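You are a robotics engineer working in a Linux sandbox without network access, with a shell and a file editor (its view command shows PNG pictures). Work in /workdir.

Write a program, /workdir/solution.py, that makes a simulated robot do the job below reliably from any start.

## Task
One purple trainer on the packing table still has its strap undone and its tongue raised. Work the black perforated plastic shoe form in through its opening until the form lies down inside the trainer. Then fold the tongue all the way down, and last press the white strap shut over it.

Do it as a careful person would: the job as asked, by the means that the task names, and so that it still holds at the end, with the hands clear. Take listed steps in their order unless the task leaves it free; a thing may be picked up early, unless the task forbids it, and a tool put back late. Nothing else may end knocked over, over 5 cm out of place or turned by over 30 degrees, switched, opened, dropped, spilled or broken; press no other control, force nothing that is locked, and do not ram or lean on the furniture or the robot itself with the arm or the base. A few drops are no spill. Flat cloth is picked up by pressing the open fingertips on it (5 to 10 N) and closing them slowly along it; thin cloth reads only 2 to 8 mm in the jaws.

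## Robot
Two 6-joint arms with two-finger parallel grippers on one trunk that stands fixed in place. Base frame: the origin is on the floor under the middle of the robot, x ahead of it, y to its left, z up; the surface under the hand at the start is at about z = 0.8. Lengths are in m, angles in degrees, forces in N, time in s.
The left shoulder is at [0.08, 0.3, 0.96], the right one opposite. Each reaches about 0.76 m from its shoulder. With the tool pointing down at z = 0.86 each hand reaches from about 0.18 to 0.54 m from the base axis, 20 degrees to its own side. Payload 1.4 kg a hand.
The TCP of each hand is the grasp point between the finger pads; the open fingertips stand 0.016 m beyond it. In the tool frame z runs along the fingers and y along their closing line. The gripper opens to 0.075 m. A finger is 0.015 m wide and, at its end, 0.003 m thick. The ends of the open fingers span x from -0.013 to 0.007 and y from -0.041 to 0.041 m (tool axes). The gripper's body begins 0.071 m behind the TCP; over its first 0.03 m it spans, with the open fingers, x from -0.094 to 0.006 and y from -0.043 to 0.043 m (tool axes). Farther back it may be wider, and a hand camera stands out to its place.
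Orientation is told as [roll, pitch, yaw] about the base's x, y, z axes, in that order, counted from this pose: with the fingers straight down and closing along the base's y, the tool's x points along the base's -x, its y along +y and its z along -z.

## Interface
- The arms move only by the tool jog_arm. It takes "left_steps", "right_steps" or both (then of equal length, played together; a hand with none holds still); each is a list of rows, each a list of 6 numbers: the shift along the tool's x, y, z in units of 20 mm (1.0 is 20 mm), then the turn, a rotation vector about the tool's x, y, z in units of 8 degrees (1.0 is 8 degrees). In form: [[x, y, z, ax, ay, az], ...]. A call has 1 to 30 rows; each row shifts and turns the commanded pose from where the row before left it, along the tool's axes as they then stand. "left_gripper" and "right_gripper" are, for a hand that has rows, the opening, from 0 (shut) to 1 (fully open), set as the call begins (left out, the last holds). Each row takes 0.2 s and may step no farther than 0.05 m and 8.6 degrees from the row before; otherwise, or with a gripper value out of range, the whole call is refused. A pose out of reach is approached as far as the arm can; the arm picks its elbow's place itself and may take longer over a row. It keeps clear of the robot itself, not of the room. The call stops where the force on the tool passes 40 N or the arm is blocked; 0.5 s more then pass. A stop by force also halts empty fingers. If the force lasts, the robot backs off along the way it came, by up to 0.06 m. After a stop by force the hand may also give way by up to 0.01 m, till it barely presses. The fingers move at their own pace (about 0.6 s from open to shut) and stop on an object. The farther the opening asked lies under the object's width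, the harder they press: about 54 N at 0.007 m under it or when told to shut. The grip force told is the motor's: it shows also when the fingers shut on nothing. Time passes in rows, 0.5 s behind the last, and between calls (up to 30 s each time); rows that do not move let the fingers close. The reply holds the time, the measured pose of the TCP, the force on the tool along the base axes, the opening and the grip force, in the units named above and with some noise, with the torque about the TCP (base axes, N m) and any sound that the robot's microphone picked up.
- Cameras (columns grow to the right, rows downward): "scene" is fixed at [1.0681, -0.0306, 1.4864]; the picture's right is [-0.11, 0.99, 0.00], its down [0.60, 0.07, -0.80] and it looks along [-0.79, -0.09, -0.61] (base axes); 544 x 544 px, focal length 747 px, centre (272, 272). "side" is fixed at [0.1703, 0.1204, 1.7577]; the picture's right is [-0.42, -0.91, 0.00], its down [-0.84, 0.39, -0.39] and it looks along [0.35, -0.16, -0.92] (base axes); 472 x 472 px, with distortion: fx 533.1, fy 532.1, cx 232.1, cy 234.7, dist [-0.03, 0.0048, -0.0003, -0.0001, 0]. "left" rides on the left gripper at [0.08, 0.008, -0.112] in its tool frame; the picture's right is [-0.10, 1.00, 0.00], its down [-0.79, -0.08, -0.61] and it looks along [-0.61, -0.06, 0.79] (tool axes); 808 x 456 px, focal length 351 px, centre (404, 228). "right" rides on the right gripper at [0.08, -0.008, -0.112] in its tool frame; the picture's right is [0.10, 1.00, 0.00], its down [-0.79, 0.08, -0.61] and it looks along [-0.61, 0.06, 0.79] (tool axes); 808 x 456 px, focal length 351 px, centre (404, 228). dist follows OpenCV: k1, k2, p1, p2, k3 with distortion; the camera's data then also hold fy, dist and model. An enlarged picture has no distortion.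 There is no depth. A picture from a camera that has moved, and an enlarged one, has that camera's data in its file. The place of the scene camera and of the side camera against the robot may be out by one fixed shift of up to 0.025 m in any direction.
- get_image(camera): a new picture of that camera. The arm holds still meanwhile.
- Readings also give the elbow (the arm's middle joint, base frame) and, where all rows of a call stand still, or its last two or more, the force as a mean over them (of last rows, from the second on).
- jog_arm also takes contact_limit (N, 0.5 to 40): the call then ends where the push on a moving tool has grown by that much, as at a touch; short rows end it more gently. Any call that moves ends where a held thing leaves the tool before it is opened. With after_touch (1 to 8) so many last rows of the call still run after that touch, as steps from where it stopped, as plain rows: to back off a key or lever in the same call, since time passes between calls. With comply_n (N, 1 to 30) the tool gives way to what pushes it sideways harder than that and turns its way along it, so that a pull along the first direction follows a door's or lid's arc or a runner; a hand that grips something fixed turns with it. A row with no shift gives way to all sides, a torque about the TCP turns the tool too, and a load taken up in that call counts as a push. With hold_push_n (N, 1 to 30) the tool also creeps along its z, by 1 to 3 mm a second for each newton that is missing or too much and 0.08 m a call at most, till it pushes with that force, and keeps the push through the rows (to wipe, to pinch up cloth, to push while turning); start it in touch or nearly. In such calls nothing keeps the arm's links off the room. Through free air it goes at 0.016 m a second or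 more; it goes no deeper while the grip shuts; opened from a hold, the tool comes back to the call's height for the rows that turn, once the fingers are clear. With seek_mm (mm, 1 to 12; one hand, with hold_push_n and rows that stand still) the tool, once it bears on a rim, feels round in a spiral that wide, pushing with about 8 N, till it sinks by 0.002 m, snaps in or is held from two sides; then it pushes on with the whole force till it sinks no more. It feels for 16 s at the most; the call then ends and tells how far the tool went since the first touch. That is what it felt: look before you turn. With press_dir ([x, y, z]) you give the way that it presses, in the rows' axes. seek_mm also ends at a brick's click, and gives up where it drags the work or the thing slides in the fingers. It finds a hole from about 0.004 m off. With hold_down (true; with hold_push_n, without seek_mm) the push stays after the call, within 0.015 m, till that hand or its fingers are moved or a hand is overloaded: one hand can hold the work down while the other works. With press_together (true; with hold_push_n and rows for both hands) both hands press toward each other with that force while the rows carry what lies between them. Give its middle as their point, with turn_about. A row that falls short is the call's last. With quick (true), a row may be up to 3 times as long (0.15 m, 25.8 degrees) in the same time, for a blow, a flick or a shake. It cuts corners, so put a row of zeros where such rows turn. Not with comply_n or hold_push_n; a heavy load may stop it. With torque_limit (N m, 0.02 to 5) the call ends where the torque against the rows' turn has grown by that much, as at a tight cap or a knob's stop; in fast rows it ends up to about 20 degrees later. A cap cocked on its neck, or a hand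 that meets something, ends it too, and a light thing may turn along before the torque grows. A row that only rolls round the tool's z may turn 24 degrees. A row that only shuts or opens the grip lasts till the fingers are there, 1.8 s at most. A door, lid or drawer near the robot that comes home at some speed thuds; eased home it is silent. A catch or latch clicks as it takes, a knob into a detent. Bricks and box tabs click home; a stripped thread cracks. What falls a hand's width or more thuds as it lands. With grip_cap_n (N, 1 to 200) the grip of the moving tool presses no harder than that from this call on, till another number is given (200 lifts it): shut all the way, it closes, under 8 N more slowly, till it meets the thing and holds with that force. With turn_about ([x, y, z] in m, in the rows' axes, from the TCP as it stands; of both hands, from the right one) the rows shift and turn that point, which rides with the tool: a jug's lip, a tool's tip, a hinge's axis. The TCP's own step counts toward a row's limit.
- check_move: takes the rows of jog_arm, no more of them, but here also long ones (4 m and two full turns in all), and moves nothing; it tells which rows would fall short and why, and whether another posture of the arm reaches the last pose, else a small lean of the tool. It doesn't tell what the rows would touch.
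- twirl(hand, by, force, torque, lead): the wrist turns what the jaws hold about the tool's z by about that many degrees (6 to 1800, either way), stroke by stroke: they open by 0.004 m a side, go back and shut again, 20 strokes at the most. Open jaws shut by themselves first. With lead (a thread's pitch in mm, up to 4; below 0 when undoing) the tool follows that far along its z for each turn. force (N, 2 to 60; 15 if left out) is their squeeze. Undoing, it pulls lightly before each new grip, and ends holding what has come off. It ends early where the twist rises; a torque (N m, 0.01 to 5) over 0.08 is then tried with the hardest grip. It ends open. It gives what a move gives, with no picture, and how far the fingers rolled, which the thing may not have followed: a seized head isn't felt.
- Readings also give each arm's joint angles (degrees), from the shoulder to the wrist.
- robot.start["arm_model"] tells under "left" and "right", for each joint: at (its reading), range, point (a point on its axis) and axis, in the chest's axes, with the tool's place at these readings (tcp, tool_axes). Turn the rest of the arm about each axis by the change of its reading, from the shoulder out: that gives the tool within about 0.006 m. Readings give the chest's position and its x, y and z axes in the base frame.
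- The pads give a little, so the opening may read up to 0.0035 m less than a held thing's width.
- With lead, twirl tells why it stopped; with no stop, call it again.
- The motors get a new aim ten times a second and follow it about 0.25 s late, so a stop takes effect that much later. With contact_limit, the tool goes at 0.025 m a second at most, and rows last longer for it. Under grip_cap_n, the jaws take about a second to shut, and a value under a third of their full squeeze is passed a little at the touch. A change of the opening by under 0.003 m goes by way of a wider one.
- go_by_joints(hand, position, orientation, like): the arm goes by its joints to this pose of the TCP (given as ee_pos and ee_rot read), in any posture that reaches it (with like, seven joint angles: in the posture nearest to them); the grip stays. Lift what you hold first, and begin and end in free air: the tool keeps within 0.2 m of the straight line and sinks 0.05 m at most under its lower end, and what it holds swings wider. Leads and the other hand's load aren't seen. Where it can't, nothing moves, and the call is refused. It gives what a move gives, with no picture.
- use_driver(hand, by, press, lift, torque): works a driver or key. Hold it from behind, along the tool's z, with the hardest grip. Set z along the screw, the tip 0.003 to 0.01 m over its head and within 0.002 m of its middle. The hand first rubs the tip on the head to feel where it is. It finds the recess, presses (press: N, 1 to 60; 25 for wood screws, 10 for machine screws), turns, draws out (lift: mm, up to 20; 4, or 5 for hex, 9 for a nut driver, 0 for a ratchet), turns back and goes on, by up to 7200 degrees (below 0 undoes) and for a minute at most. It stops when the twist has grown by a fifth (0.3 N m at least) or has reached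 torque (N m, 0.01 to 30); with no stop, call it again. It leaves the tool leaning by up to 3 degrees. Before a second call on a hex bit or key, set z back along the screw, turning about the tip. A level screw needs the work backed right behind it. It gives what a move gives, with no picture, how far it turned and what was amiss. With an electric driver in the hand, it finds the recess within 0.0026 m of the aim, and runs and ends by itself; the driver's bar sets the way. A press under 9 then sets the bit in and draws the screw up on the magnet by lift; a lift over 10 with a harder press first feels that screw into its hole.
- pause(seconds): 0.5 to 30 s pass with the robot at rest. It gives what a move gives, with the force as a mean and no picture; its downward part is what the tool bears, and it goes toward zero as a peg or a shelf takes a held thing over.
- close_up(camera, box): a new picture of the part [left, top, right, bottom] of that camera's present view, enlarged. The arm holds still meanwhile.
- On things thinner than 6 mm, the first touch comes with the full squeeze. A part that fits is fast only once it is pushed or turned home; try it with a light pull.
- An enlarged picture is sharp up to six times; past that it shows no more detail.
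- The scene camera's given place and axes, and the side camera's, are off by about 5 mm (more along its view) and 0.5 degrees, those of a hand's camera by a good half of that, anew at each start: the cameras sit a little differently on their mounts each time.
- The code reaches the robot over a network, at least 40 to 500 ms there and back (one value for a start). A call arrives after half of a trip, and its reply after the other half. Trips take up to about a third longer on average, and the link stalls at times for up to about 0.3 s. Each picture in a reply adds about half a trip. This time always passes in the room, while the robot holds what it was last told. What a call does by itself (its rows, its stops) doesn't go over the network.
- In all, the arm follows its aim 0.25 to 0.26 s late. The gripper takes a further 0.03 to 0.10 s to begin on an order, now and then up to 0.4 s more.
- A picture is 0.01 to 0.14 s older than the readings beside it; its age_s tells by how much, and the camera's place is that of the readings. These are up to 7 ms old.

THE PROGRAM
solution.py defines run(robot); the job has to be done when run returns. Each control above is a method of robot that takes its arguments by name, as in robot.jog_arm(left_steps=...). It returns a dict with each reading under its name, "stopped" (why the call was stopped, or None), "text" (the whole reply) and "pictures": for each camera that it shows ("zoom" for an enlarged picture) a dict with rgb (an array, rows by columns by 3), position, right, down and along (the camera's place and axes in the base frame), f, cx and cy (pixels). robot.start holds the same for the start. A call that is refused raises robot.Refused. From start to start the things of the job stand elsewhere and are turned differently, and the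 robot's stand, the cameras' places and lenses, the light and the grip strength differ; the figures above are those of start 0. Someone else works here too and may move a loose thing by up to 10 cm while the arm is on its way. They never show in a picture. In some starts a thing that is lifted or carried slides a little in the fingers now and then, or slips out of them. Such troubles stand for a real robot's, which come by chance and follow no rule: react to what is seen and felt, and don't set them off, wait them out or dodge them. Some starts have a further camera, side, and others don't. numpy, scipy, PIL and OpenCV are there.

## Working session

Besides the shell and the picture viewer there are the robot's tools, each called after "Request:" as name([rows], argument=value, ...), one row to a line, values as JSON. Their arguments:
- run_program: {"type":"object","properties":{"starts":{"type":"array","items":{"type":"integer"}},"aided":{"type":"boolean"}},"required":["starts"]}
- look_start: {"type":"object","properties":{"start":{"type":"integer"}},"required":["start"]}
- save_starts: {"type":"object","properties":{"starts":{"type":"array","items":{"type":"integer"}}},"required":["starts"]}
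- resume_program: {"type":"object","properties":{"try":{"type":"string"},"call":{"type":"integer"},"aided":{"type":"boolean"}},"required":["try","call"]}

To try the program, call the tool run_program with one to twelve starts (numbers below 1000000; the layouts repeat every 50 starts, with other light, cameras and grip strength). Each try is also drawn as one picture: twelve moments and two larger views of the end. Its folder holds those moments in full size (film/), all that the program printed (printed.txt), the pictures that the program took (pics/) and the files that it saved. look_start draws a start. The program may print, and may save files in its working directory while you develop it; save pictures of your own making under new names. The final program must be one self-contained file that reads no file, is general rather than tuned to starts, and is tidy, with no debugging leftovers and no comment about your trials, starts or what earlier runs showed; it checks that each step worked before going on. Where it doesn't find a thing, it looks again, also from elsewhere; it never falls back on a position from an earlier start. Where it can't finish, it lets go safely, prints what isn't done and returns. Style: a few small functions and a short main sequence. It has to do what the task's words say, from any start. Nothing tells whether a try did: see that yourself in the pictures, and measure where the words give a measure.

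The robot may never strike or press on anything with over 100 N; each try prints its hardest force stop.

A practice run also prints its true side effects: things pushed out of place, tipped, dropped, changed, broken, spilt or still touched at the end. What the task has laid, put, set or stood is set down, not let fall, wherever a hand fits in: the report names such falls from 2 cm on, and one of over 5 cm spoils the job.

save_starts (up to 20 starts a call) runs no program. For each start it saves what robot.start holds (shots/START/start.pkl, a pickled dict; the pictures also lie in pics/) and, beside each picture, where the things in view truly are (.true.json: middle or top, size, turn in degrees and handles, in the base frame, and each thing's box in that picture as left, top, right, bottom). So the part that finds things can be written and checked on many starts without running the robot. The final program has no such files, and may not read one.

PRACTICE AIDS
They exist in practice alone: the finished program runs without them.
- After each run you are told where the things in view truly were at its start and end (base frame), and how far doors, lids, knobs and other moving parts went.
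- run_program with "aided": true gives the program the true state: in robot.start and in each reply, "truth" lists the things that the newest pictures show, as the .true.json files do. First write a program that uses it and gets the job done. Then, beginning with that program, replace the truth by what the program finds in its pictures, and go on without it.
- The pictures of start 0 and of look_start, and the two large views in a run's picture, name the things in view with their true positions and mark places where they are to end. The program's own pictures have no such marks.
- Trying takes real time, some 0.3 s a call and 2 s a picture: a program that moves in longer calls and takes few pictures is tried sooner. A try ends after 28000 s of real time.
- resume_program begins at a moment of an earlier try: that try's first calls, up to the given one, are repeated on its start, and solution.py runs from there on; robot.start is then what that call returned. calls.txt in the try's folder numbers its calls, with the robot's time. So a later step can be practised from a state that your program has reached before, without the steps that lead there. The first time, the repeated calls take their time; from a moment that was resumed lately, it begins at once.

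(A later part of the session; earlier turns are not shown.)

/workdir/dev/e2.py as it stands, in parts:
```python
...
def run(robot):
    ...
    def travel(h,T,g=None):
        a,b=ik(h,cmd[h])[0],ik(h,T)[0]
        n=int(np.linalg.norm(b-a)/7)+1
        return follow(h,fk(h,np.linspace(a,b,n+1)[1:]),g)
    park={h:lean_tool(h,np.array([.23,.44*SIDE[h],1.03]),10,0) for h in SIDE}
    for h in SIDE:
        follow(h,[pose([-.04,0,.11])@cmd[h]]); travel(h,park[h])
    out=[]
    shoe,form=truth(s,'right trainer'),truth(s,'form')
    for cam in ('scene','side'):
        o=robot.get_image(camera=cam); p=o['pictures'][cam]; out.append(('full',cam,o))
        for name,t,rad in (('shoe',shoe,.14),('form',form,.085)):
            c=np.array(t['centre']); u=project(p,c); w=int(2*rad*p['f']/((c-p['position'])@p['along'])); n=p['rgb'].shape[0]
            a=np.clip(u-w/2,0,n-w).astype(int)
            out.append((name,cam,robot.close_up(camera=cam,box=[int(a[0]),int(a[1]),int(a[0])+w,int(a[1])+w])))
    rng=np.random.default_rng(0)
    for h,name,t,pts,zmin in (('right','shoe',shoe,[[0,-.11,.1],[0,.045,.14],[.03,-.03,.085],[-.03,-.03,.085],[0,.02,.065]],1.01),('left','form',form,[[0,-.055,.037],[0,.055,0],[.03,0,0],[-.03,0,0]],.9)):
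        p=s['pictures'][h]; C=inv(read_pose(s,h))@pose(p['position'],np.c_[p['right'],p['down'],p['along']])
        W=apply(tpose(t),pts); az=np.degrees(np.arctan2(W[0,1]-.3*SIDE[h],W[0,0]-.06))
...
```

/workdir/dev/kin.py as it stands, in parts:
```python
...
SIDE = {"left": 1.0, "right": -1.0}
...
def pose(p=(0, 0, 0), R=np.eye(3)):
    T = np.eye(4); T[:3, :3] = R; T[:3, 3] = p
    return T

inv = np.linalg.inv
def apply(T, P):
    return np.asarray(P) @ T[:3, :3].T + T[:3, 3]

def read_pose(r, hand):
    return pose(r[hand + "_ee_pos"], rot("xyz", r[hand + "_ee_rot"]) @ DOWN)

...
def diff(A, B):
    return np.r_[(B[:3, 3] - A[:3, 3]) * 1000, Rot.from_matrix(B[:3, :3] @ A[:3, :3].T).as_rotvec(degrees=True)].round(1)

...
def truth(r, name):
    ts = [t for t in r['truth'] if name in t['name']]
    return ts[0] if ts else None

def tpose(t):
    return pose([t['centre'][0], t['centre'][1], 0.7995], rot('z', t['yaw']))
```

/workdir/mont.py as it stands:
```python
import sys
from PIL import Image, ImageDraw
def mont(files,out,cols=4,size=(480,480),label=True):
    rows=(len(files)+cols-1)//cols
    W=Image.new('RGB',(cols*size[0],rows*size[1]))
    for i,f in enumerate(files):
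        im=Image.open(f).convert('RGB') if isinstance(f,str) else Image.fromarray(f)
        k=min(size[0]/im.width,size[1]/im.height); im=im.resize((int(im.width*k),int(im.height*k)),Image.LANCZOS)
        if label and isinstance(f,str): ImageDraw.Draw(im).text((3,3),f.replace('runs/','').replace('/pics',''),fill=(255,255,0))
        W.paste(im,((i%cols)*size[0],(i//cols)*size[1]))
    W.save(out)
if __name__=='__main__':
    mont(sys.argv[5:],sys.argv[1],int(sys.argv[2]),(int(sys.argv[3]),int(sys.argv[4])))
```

View /workdir/pics/a.png

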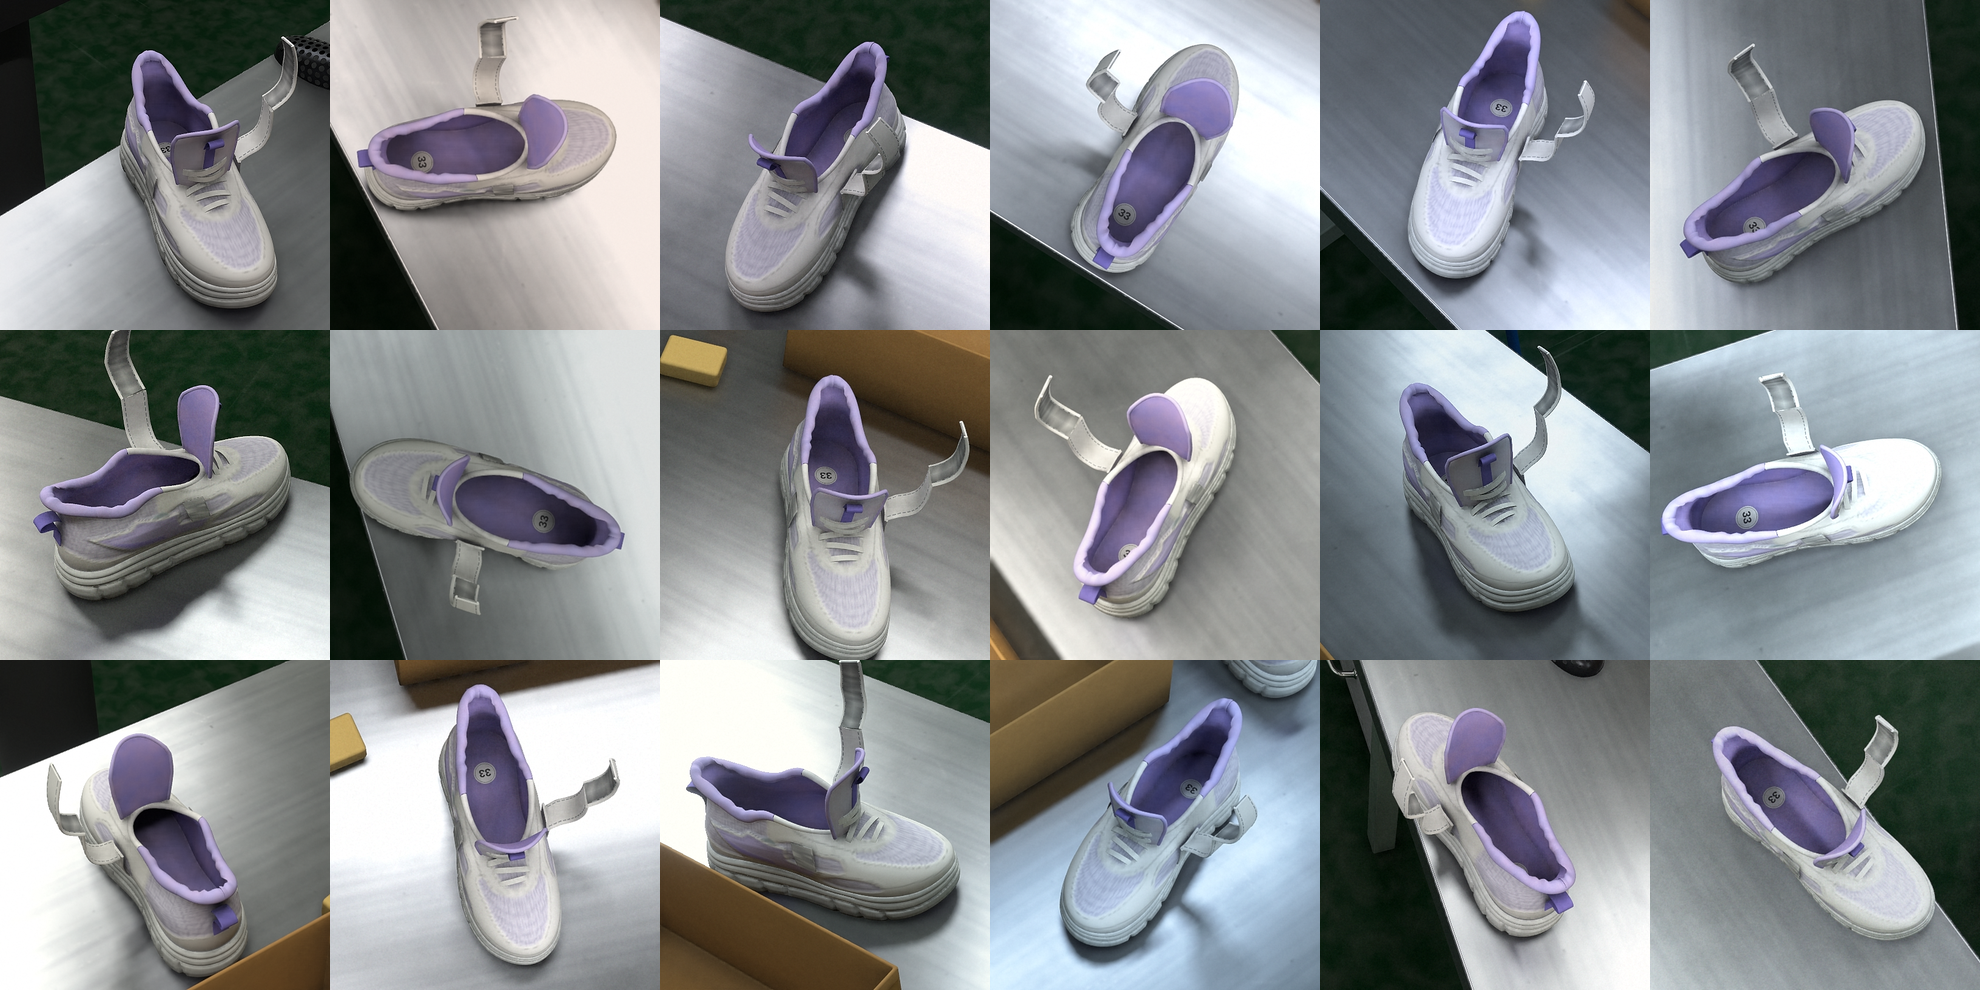

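```bash
cd /workdir; cat > dev/vis.py <<'E'
from scipy.interpolate import CubicSpline
from scipy.ndimage import map_coordinates, gaussian_filter1d
def purple(rgb):
    v = np.log(cv2.GaussianBlur(rgb.astype(np.float32), (0, 0), 0.8) + 12)
    return np.clip(0.5 * (v[..., 0] + v[..., 2]) - v[..., 1], 0.02, 0.22) / 0.2
def campose(p): return pose(p['position'], np.c_[p['right'], p['down'], p['along']])
def pix(p, c): return p['f'] * c[..., :2] / c[..., 2:] + [p['cx'] - .5, p['cy'] - .5]
def unit(v): return v / np.linalg.norm(v, axis=-1, keepdims=True)
def edges(F, uv, n, reach):
    s = np.arange(-reach - 3, reach + 3.1, .5)
    at = uv[:, None] + s[None, :, None] * n[:, None]
    prof = map_coordinates(F, [at[..., 1], at[..., 0]], order=1, cval=np.nan)
    g = np.nan_to_num(-gaussian_filter1d(prof, 2., order=1, axis=1)) * 8
    i = (g * np.exp(-.5 * (s / reach) ** 2))[:, 1:-1].argmax(1) + 1; k = np.arange(len(uv))
    a, b, c = g[k, i - 1], g[k, i], g[k, i + 1]
    return s[i] + .5 * np.clip(.5 * (a - c) / (a - 2 * b + c - 1e-9), -1, 1), b
E
cat > dev/fitshoe.py <<'E'
import glob,sys
exec(open('dev/kin.py').read()); exec(open('dev/vis.py').read())
sys.path.insert(0,'.')
from mont import mont
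from scipy.optimize import least_squares
V=[]
for f in sorted(glob.glob('runs/004_*/z.pkl')):
    s,out=pickle.load(open(f,'rb'))
    for n,c,o in out:
        if n=='shoe' and c!='right':
            p=o['pictures']['zoom']; V.append((p,inv(campose(p))@tpose(truth(s,'right trainer')),purple(p['rgb'])))
for f in sorted(glob.glob('runs/002_*/z.pkl')):
    for n,c,p,tr in pickle.load(open(f,'rb')):
        if 'trainer' in n: V.append((p,inv(campose(p))@tpose(truth({'truth':tr},'right trainer')),purple(p['rgb'])))
def mirror(h): h=np.array(h,float); return np.r_[h,(h*[-1,1,1])[-2::-1]]
collar=mirror([(-28,-24,80),(-27,-40,85),(-25,-60,83),(-21,-80,88),(-13,-98,98),(0,-105,101)])
throat=mirror([(28,-20,79),(26,0,68),(17,17,63),(0,24,63)])
tongue=mirror([(24,32,68),(26,31,90),(26,32,110),(17,38,129),(0,42,137)])
def curve(K,n):
    t=np.linspace(0,len(K)-1,n); c=CubicSpline(np.arange(len(K)),K); return c(t),c(t,1)
def unpack(x): return x[:33].reshape(-1,3),x[33:54].reshape(-1,3),x[54:81].reshape(-1,3),x[81:84]
def outline(x,M):
    a,b,c,r=unpack(x); eye=inv(M)[:3,3]*1000; Ps=[];Ns=[]
    for K,n,rr,fl in ((a,60,r[0],0),(b,30,-r[1],0),(c,40,r[2],1)):
        C,Tn=curve(K,n); N=unit(np.cross(Tn,eye-C))
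        if fl: N*=np.sign(((C-C.mean(0))*N).sum(1))[:,None]
        Ps.append(C+rr*N); Ns.append(N)
    return np.vstack(Ps)/1000,np.vstack(Ns)
def vp(M,d):
    M=M@pose(R=Rot.from_rotvec(d[3:],degrees=True).as_matrix()); M[:3,3]+=d[:3]/1000; return M
x=np.r_[collar.ravel(),throat.ravel(),tongue.ravel(),4,2.2,2]; x0=x.copy()
D=np.zeros((len(V),6))
for k,(p,M,F) in enumerate(V):
    P,N=outline(x,M); uv=pix(p,apply(M,P)); n=unit(pix(p,apply(M,P+N*1e-4))-uv)
    G=cv2.GaussianBlur(F,(0,0),4); gx,gy=cv2.Sobel(G,-1,1,0),cv2.Sobel(G,-1,0,1); best=(-1e9,)
    for dx in range(-70,70,2):
        for dy in range(-70,70,2):
            a=np.clip(uv+[dx,dy],0,F.shape[0]-1).astype(int); sc=-(gx[a[:,1],a[:,0]]*n[:,0]+gy[a[:,1],a[:,0]]*n[:,1]).sum()
            if sc>best[0]: best=(sc,dx,dy)
    D[k,:2]=np.array(best[1:])*M[2,3]/p['f']*1000
from scipy.sparse import lil_matrix
for reach in (12,10,8,6,4,3,3):
    obs=[]
    for k,(p,M,F) in enumerate(V):
        M=vp(M,D[k]); P,N=outline(x,M); uv=pix(p,apply(M,P)); n=unit(pix(p,apply(M,P+N*1e-4))-uv)
        o,w=edges(F,uv,n,reach); obs.append((uv+o[:,None]*n,n,np.clip(w/.5,0,1)*(w>.15)))
    def res(z):
        x=z[:84]; D=z[84:].reshape(-1,6); R=[]
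        for k,(p,M,F) in enumerate(V):
            M=vp(M,D[k]); P,N=outline(x,M); t,n,w=obs[k]
            e=((pix(p,apply(M,P))-t)*n).sum(1); sc=reach/3
            R+= [w*np.sign(e)*sc*np.sqrt(np.log1p((e/sc)**2)),D[k]/[15,15,15,.3,.3,.4]]
        return np.r_[np.concatenate(R),(x-x0)/8]
    z=np.r_[x,D.ravel()]; S=lil_matrix((136*len(V)+84,len(z))); S[:,:84]=1
    for k in range(len(V)): S[136*k:136*k+136,84+6*k:90+6*k]=1
    r=least_squares(res,z,jac_sparsity=S,max_nfev=8,x_scale='jac'); x=r.x[:84]; D=r.x[84:].reshape(-1,6); print(reach,r.cost)
np.set_printoptions(suppress=True,linewidth=200)
for a in unpack(x): print(a.round(1).tolist())
print(D.mean(0).round(2),D.std(0).round(2))
ims=[]
for k,(p,M,F) in enumerate(V):
    M=vp(M,D[k]); P,N=outline(x,M); im=p['rgb'].copy()
    for u in pix(p,apply(M,P)): cv2.circle(im,tuple(u.round().astype(int)),1,(255,0,0),-1)
    ims.append(im)
mont(ims[::2],'pics/a.png',4,(480,480))
pickle.dump((x,[(p,vp(M,D[k])) for k,(p,M,F) in enumerate(V)]),open('dev/shoe.pkl','wb'))
E
time python3 dev/fitshoe.py
```

```text
12 5031.063909113478
10 3747.2914604008606
8 2732.419733609674
6 1791.7335416423884
4 786.6244310409359
3 441.6598382414783
3 405.4726568631774
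[[-27.4, -28.6, 84.3], [-25.0, -52.0, 74.8], [-21.6, -67.3, 79.5], [-16.9, -87.5, 88.4], [-9.4, -99.6, 95.8], [1.6, -102.8, 97.9], [12.5, -94.6, 92.2], [17.7, -79.5, 85.1], [20.5, -65.6, 78.4], [23.5, -52.6, 74.5], [25.3, -35.3, 80.5]]
[[27.3, -19.6, 83.7], [24.5, 1.8, 74.0], [15.7, 21.3, 67.1], [0.5, 30.4, 66.1], [-14.9, 23.6, 66.8], [-24.5, 6.1, 72.2], [-28.2, -13.2, 80.9]]
[[21.7, 26.8, 68.7], [25.1, 28.1, 89.2], [25.7, 32.0, 118.9], [13.4, 44.0, 131.8], [1.6, 48.4, 134.8], [-12.1, 45.5, 133.0], [-26.8, 32.6, 119.6], [-26.4, 28.2, 88.4], [-23.6, 28.1, 73.4]]
[4.0, 2.7, 1.5]
[-2.97 -2.84 -1.35  0.   -0.   -0.  ] [8.61 9.17 7.49 0.3  0.15 0.35]
real	1m16.458s
user	1m16.344s
sys	0m0.252s
```

View /workdir/pics/a.png

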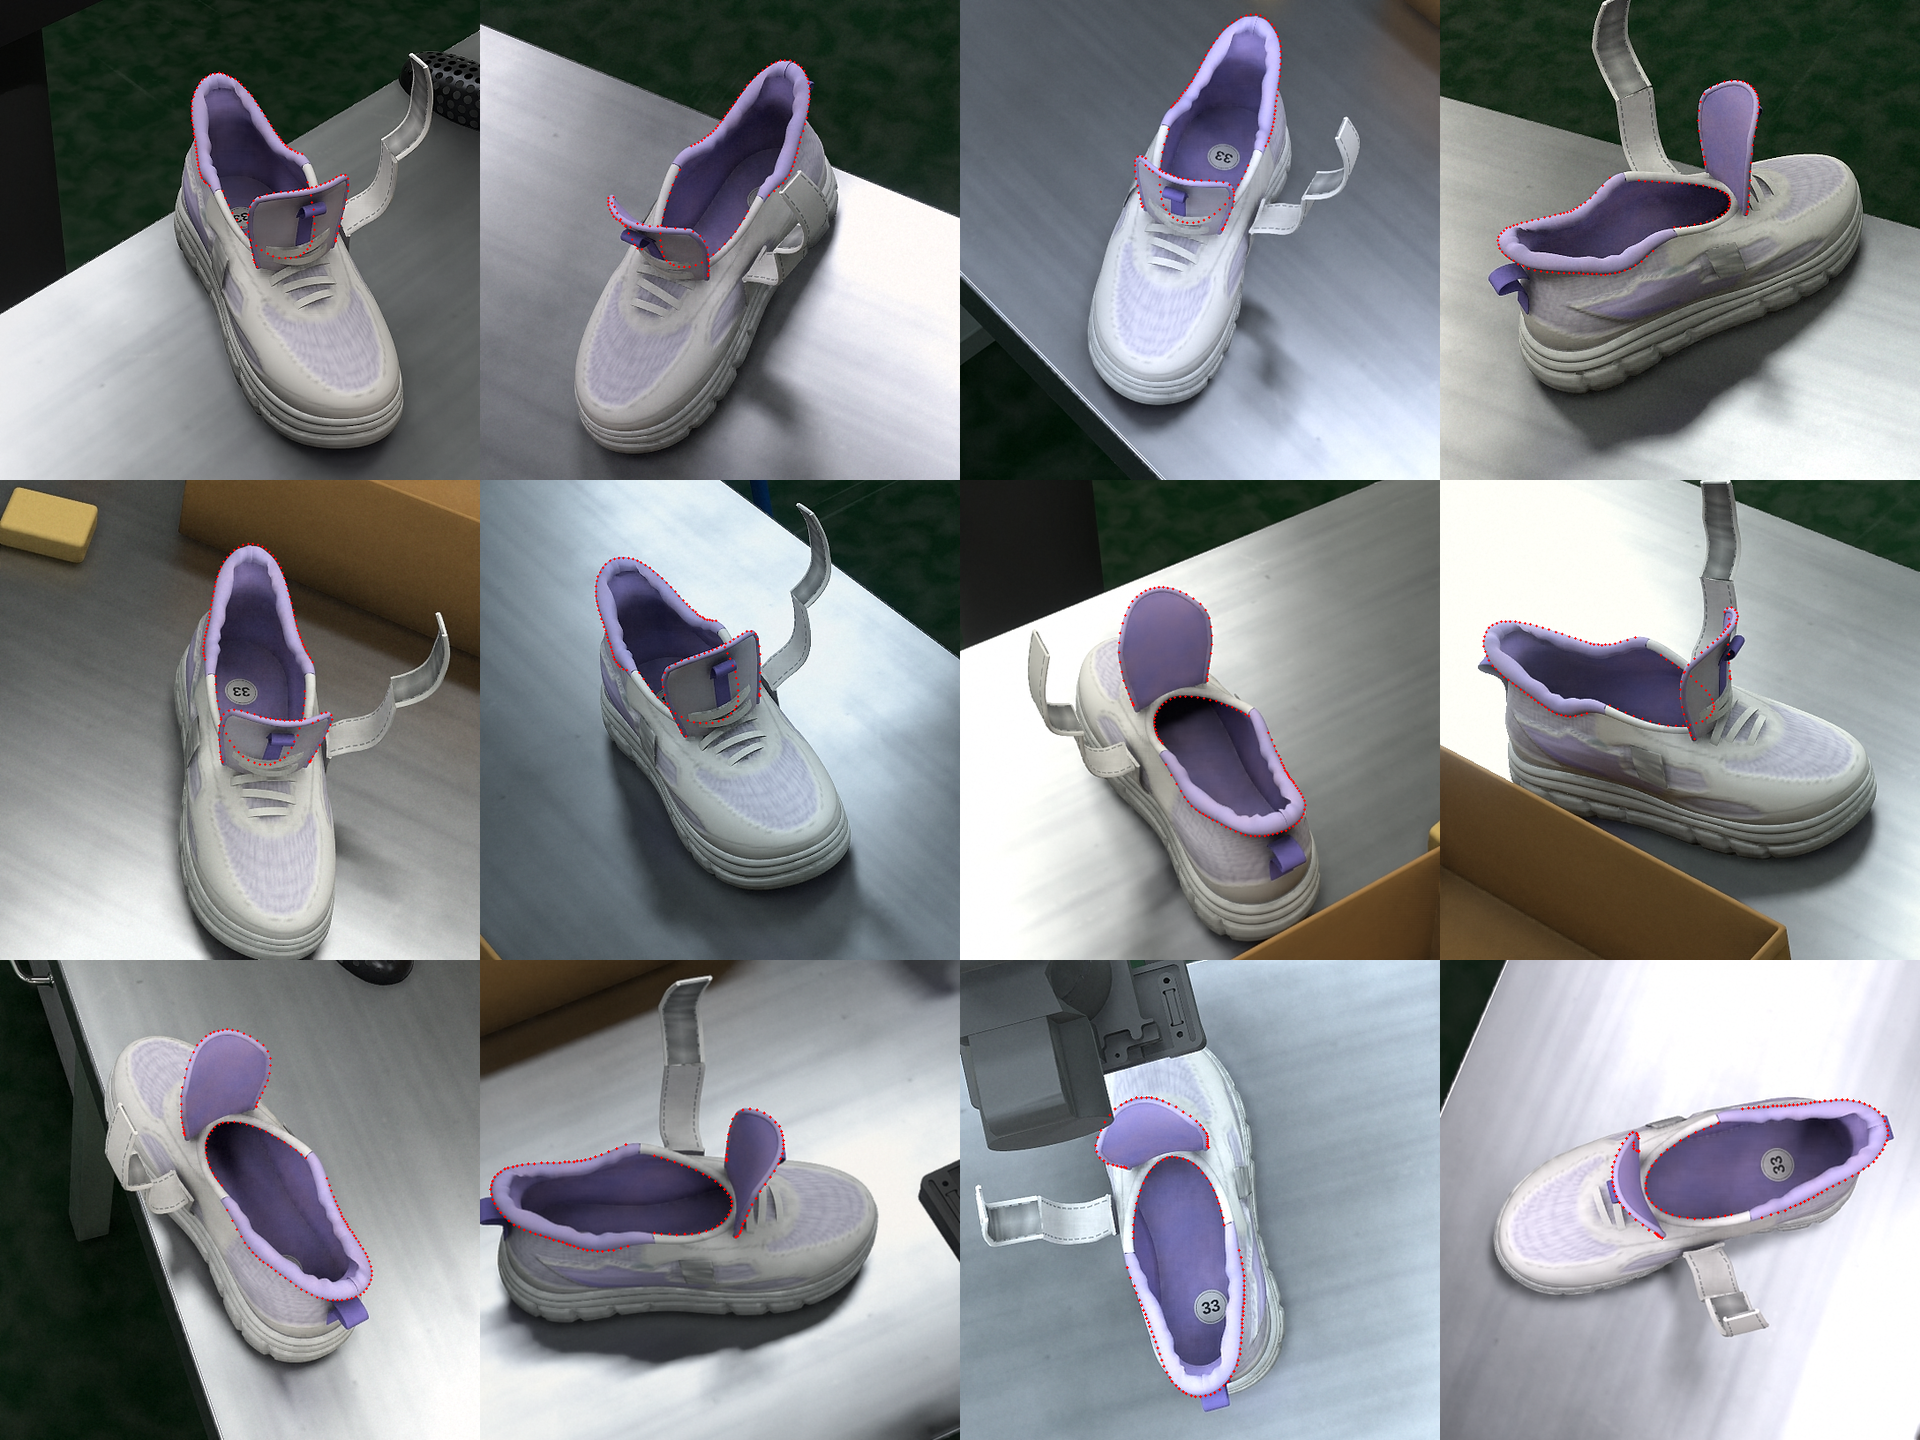

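```bash
cd /workdir; cat > dev/ortho.py <<'E'
import sys; sys.path.insert(0,'.')
exec(open('dev/kin.py').read()); exec(open('dev/vis.py').read())
from mont import mont
x,V=pickle.load(open('dev/shoe.pkl','rb'))
def ortho(k,axes,val,r0,r1,sc=3):
    p,M=V[k]; a=np.arange(r0[0],r0[1],1/sc); b=np.arange(r1[1],r1[0],-1/sc); A,B=np.meshgrid(a,b)
    P=np.full(A.shape+(3,),float(val)); P[...,axes[0]]=A; P[...,axes[1]]=B
    uv=pix(p,apply(M,P/1000)).astype(np.float32); im=cv2.remap(p['rgb'],uv[...,0],uv[...,1],1); o=im.copy()
    for v in range(-200,200,20):
        u=int((v-r0[0])*sc); cv2.line(o,(u,0),(u,2000),(255,0,0),1); cv2.putText(im,str(v),(u+2,12),0,.4,(255,0,0),1)
        u=int((r1[1]-v)*sc); cv2.line(o,(0,u),(2000,u),(255,0,0),1); cv2.putText(im,str(v),(2,u-2),0,.4,(255,0,0),1)
    return cv2.addWeighted(im,.75,o,.25,0)
# sticker triangulation
A=np.zeros((3,3));b=np.zeros(3);rays=[]
for k,(p,M) in enumerate(V):
    F=purple(p['rgb']); n,lab,st,c=cv2.connectedComponentsWithStats((F<.5).astype(np.uint8))
    u=pix(p,apply(M,[0,-.06,.025]))
    for i in range(1,n):
        if 500<st[i,4]<1500 and np.linalg.norm(c[i]-u)<40 and st[i,4]/(st[i,2]*st[i,3])>.74:
            Mi=inv(M); d=unit(Mi[:3,:3]@np.r_[(c[i]+.5-[p['cx'],p['cy']])/p['f'],1]); Q=np.eye(3)-np.outer(d,d); A+=Q; b+=Q@Mi[:3,3]; rays.append((Q,Mi[:3,3]))
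s=np.linalg.solve(A,b); print(s*1000,[round(np.linalg.norm(Q@(s-o))*1000,1) for Q,o in rays])
print([(k,unit(inv(M)[:3,3]).round(2).tolist()) for k,(p,M) in enumerate(V)])
mont([ortho(13,(1,0),15,(-130,130),(-90,60)),ortho(19,(1,2),0,(-130,130),(0,150)),ortho(21,(0,2),-8,(-140,60),(40,190)),ortho(4,(0,2),14,(-140,60),(40,190))],'pics/a.png',2,(780,450))
E
python3 dev/ortho.py
cat > dev/fitform.py <<'E'
import glob,sys
exec(open('dev/kin.py').read()); exec(open('dev/vis.py').read())
sys.path.insert(0,'.')
from mont import mont
from scipy.optimize import least_squares
from scipy.interpolate import PchipInterpolator
from scipy.sparse import lil_matrix
def dark(p,dist):
    g=cv2.GaussianBlur(p['rgb'].astype(np.float32).max(2),(0,0),.7); k=int(.008*p['f']/dist)|1
    g=cv2.morphologyEx(g,cv2.MORPH_OPEN,cv2.getStructuringElement(cv2.MORPH_ELLIPSE,(k,k)))
    return -np.log(g+60)*2
V=[]
for f in sorted(glob.glob('runs/004_*/z.pkl')):
    s,out=pickle.load(open(f,'rb'))
    for n,c,o in out:
        if n=='form' and c!='left':
            p=o['pictures']['zoom']; M=inv(campose(p))@tpose(truth(s,'form')); V.append((p,M,dark(p,M[2,3])))
for f in sorted(glob.glob('runs/002_*/z.pkl')):
    for n,c,p,tr in pickle.load(open(f,'rb')):
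        if 'form' in n: M=inv(campose(p))@tpose(truth({'truth':tr},'form')); V.append((p,M,dark(p,M[2,3])))
Y=np.array([-53,-35,-18,0,18,33,43,50,53.])
x=np.r_[[15,22,26.5,27,26,22,16,8,1],[37,36,34,31,28,24,19,11,3],np.zeros(9),[1,1,1,1,0,0]].astype(float); x0=x.copy(); NX=len(x)
def shape(x):
    t=np.linspace(0,8,33); f=lambda v:PchipInterpolator(np.arange(9),v)(t)[:,None]
    y,w,h,b=f(Y),f(x[:9]),f(x[9:18]),f(x[18:27]); a=np.linspace(0,np.pi,25)
    e1=np.interp(y,[-53,0],x[27:29]); e2=np.interp(y,[-53,0],x[29:31])
    z=b+(h-b)*np.sin(a)**e2
    return np.stack([w*np.sign(np.cos(a))*abs(np.cos(a))**e1,y*(1+x[32]/100)+x[31]*z/37*(y<-52),z],-1).reshape(-1,3)/1000
ang=np.linspace(0,2*np.pi,90,endpoint=False)
def sil(p,M,S):
    uv=pix(p,apply(M,S)); h=uv[cv2.convexHull(uv.astype(np.float32),returnPoints=False)[:,0]]; h=np.r_[h,h[:1]]
    L=np.r_[0,np.cumsum(np.linalg.norm(np.diff(h,axis=0),axis=1))]; s=np.linspace(0,L[-1],90,endpoint=False); i=np.searchsorted(L,s,'right')-1
    d=unit(h[i+1]-h[i]); return h[i]+d*(s-L[i])[:,None],d[:,::-1]*[1,-1]
def vp(M,d):
    M=M@pose(R=Rot.from_rotvec(d[3:],degrees=True).as_matrix()); M[:3,3]+=d[:3]/1000; return M
D=np.zeros((len(V),6))
for k,(p,M,F) in enumerate(V):
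    uv,n=sil(p,M,shape(x))
    G=cv2.GaussianBlur(F,(0,0),6); gx,gy=cv2.Sobel(G,-1,1,0),cv2.Sobel(G,-1,0,1); best=(-1e9,)
    for dx in range(-110,110,3):
        for dy in range(-110,110,3):
            a=np.clip(uv+[dx,dy],0,F.shape[0]-1).astype(int); sc=-(gx[a[:,1],a[:,0]]*n[:,0]+gy[a[:,1],a[:,0]]*n[:,1]).sum()
            if sc>best[0]: best=(sc,dx,dy)
    D[k,:2]=np.array(best[1:])*M[2,3]/p['f']*1000
for reach in (16,12,10,8,6,4,4,4):
    obs=[]
    for k,(p,M,F) in enumerate(V):
        uv,n=sil(p,vp(M,D[k]),shape(x)); o,w=edges(F,uv,n,reach); obs.append((uv+o[:,None]*n,n,np.clip(w/.5,0,1)*(w>.15)))
    def res(z):
        x=z[:NX]; D=z[NX:].reshape(-1,6); R=[]; S=shape(x)
        for k,(p,M,F) in enumerate(V):
            t,n,w=obs[k]; e=(pix(p,apply(vp(M,D[k]),S))@n.T).max(0)-(t*n).sum(1); sc=reach/3
            R+= [w*np.sign(e)*sc*np.sqrt(np.log1p((e/sc)**2)),D[k]/[12,12,12,.3,.3,.4]]
        return np.r_[np.concatenate(R),(x-x0)/np.r_[[4]*18,[.7]*9,[1]*6]]
    z=np.r_[x,D.ravel()]; S=lil_matrix((96*len(V)+NX,len(z))); S[:,:NX]=1
    for k in range(len(V)): S[96*k:96*k+96,NX+6*k:NX+6+6*k]=1
    r=least_squares(res,z,jac_sparsity=S,max_nfev=8,x_scale='jac'); x=r.x[:NX]; D=r.x[NX:].reshape(-1,6); print(reach,r.cost)
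np.set_printoptions(suppress=True,linewidth=200)
print(Y,x[:27].reshape(3,9).round(1),x[27:].round(2),sep='\n'); print(D.mean(0).round(2),D.std(0).round(2))
ims=[]
for k,(p,M,F) in enumerate(V):
    im=p['rgb'].copy()
    for u in sil(p,vp(M,D[k]),shape(x))[0]: cv2.circle(im,tuple(u.round().astype(int)),2,(255,0,0),-1)
    ims.append(im)
mont(ims[::3],'pics/b.png',5,(340,340))
E
time python3 dev/fitform.py
```

```text
[ -0.62708845 -55.74797535  23.09615581] [np.float64(0.5), np.float64(0.1), np.float64(0.3), np.float64(0.4), np.float64(0.6), np.float64(0.5), np.float64(0.1), np.float64(0.1), np.float64(0.3), np.float64(0.3)]
[(0, [0.27, 0.63, 0.73]), (1, [0.16, -0.16, 0.97]), (2, [-0.39, 0.39, 0.83]), (3, [-0.07, -0.27, 0.96]), (4, [-0.14, 0.54, 0.83]), (5, [0.28, -0.07, 0.96]), (6, [0.64, -0.28, 0.71]), (7, [-0.05, 0.11, 0.99]), (8, [0.15, 0.55, 0.82]), (9, [0.26, -0.25, 0.93]), (10, [0.22, 0.69, 0.69]), (11, [0.15, 0.18, 0.97]), (12, [-0.26, -0.56, 0.79]), (13, [0.11, 0.26, 0.96]), (14, [0.6, 0.39, 0.7]), (15, [-0.25, 0.4, 0.88]), (16, [-0.31, -0.32, 0.9]), (17, [0.12, 0.22, 0.97]), (18, [0.43, -0.09, 0.9]), (19, [0.7, 0.17, 0.69]), (20, [0.14, -0.14, 0.98]), (21, [-0.04, -0.67, 0.74]), (22, [-0.08, 0.11, 0.99]), (23, [-0.01, 0.09, 1.0])]
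16 2240.965564111884
12 1375.2170303252271
10 966.2330644037262
8 739.48064182599
6 606.1172833744934
4 437.0903655391222
4 418.12609505705296
4 396.6308124646915
[-53. -35. -18.   0.  18.  33.  43.  50.  53.]
[[16.1 16.5 26.7 27.8 27.3 24.  19.1 10.5 -4.7]
 [36.2 30.8 31.2 26.  22.9 19.3 15.3 10.6 -0.9]
 [ 0.3  0.   0.4  0.3  0.1  0.1  0.1 -0.5  0.7]]
[ 0.99  0.48  1.46  1.68 -0.45  0.98]
[-2.91 -3.   -1.16  0.01  0.04  0.  ] [9.55 9.09 7.72 0.14 0.05 0.34]
real	0m19.933s
user	0m19.833s
sys	0m0.190s
```

View /workdir/pics/a.png

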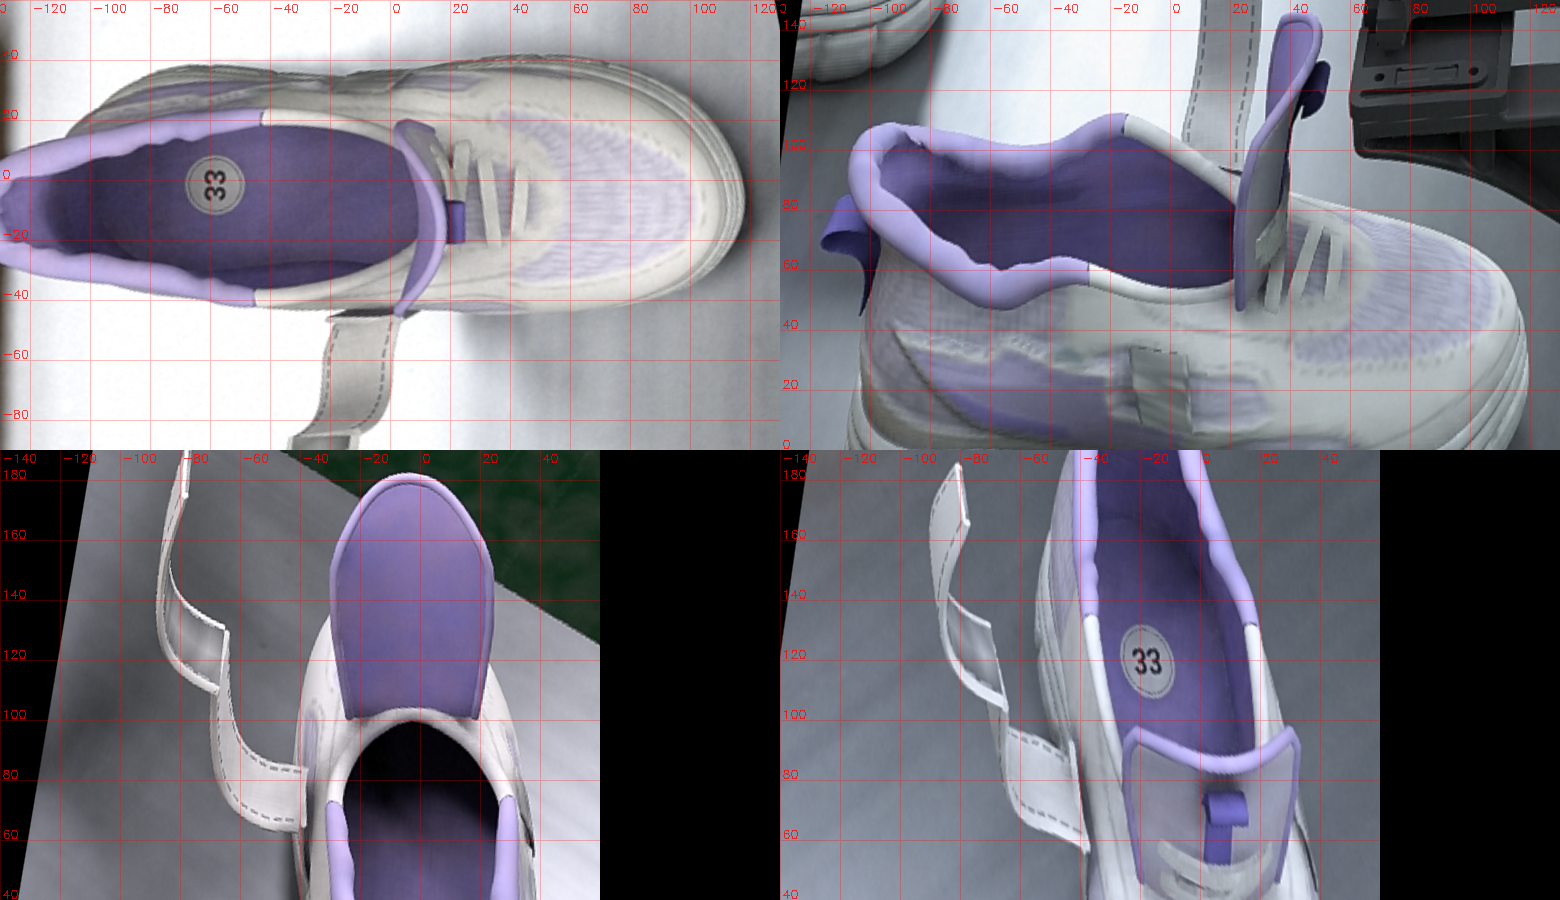

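View /workdir/pics/b.png

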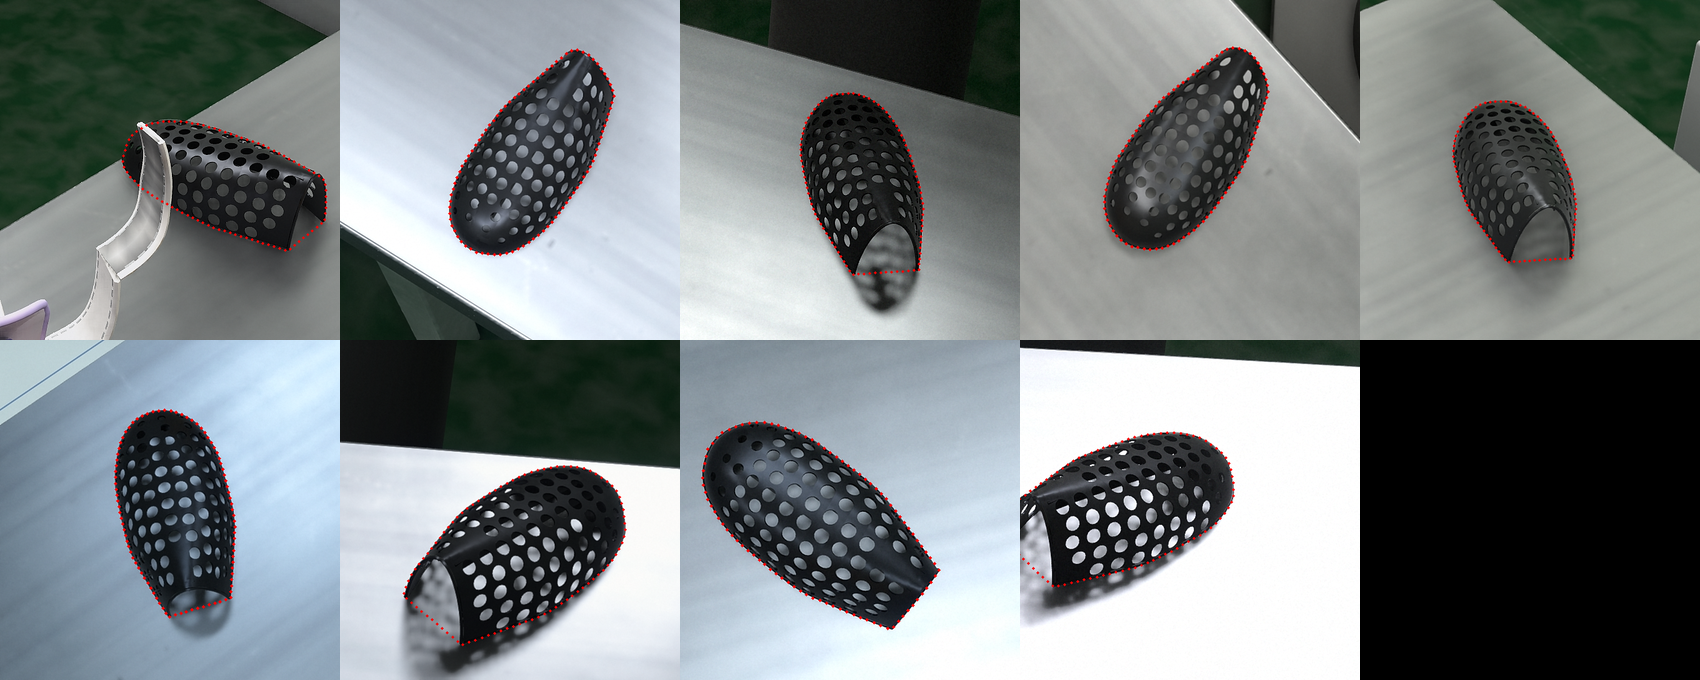

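```bash
cd /workdir; cat >> dev/fitform.py <<'E'
_,VS=pickle.load(open('dev/shoe.pkl','rb'))
A=[];B=[]
import itertools
TS=[]
for f in sorted(glob.glob('runs/004_*/z.pkl')):
    s,out=pickle.load(open(f,'rb')); TS+=[tpose(truth(s,'right trainer'))]*2
for k in range(18):
    p,M=VS[k]; d=(M[:3,3]-(inv(campose(p))@TS[k])[:3,3])*1000-D[k,:3]; w=np.array([1,1,.2])
    A.append(M[:3,:3]*w[:,None]);B.append(d*w)
o=np.linalg.lstsq(np.vstack(A),np.concatenate(B))[0]; print('shoe offset',o,(np.vstack(A)@o-np.concatenate(B)).std())
E
python3 dev/fitform.py | tail -1
python3 - <<'E'
import pickle,glob,cv2,numpy as np
from mont import mont
b=[]
for f in sorted(glob.glob('runs/004_*/z.pkl'))[:2]:
    s,out=pickle.load(open(f,'rb'))
    for n,c,o in out:
        if c in('right','left'): b.append(o['pictures'][c]['rgb'])
mont(b[:6]+b[9:12],'pics/b.png',3,(600,339))
exec(open('dev/kin.py').read()); exec(open('dev/vis.py').read())
np.set_printoptions(suppress=True,linewidth=200)
for s in range(5):
    d=pickle.load(open(f'shots/{s}/start.pkl','rb'))
    for h in SIDE:
        C=inv(read_pose(d,h))@campose(d['pictures'][h]); print(h,(C[:3,3]*1000).round(1),C[:3,2].round(3),C[:3,0].round(3),pix(d['pictures'][h],apply(inv(C),[[.005,-.0375,.016],[.005,.0375,.016]])).round().tolist())
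E
```

```text
shoe offset [ 1.19527938 -3.30967689 -0.10774625] 1.0818708510158572
left [  79.8    8.3 -111.2] [-0.609 -0.061  0.79 ] [-0.097  0.995  0.001] [[314.0, 191.0], [492.0, 176.0]]
right [  80.2   -8.4 -112.5] [-0.61   0.059  0.79 ] [0.097 0.995 0.001] [[316.0, 175.0], [494.0, 190.0]]
left [  80.1    8.1 -111.5] [-0.609 -0.06   0.791] [-0.097  0.995  0.001] [[314.0, 191.0], [492.0, 176.0]]
right [  80.5   -8.2 -112.1] [-0.608  0.06   0.791] [0.098 0.995 0.   ] [[315.0, 177.0], [493.0, 192.0]]
left [  80.2    7.8 -111.2] [-0.609 -0.059  0.791] [-0.096  0.995  0.   ] [[314.0, 192.0], [493.0, 177.0]]
right [  79.6   -7.6 -112.4] [-0.608  0.062  0.792] [ 0.099  0.995 -0.002] [[313.0, 174.0], [491.0, 190.0]]
left [  79.6    7.8 -111.3] [-0.61  -0.059  0.79 ] [-0.097  0.995 -0.001] [[314.0, 190.0], [493.0, 175.0]]
right [  80.1   -7.6 -112.2] [-0.61   0.063  0.79 ] [ 0.099  0.995 -0.002] [[313.0, 174.0], [490.0, 190.0]]
left [  80.1    7.3 -111.2] [-0.609 -0.059  0.791] [-0.096  0.995 -0.   ] [[315.0, 191.0], [494.0, 177.0]]
right [  80.    -7.6 -112.1] [-0.61  0.06  0.79] [0.098 0.995 0.   ] [[314.0, 175.0], [491.0, 190.0]]
```

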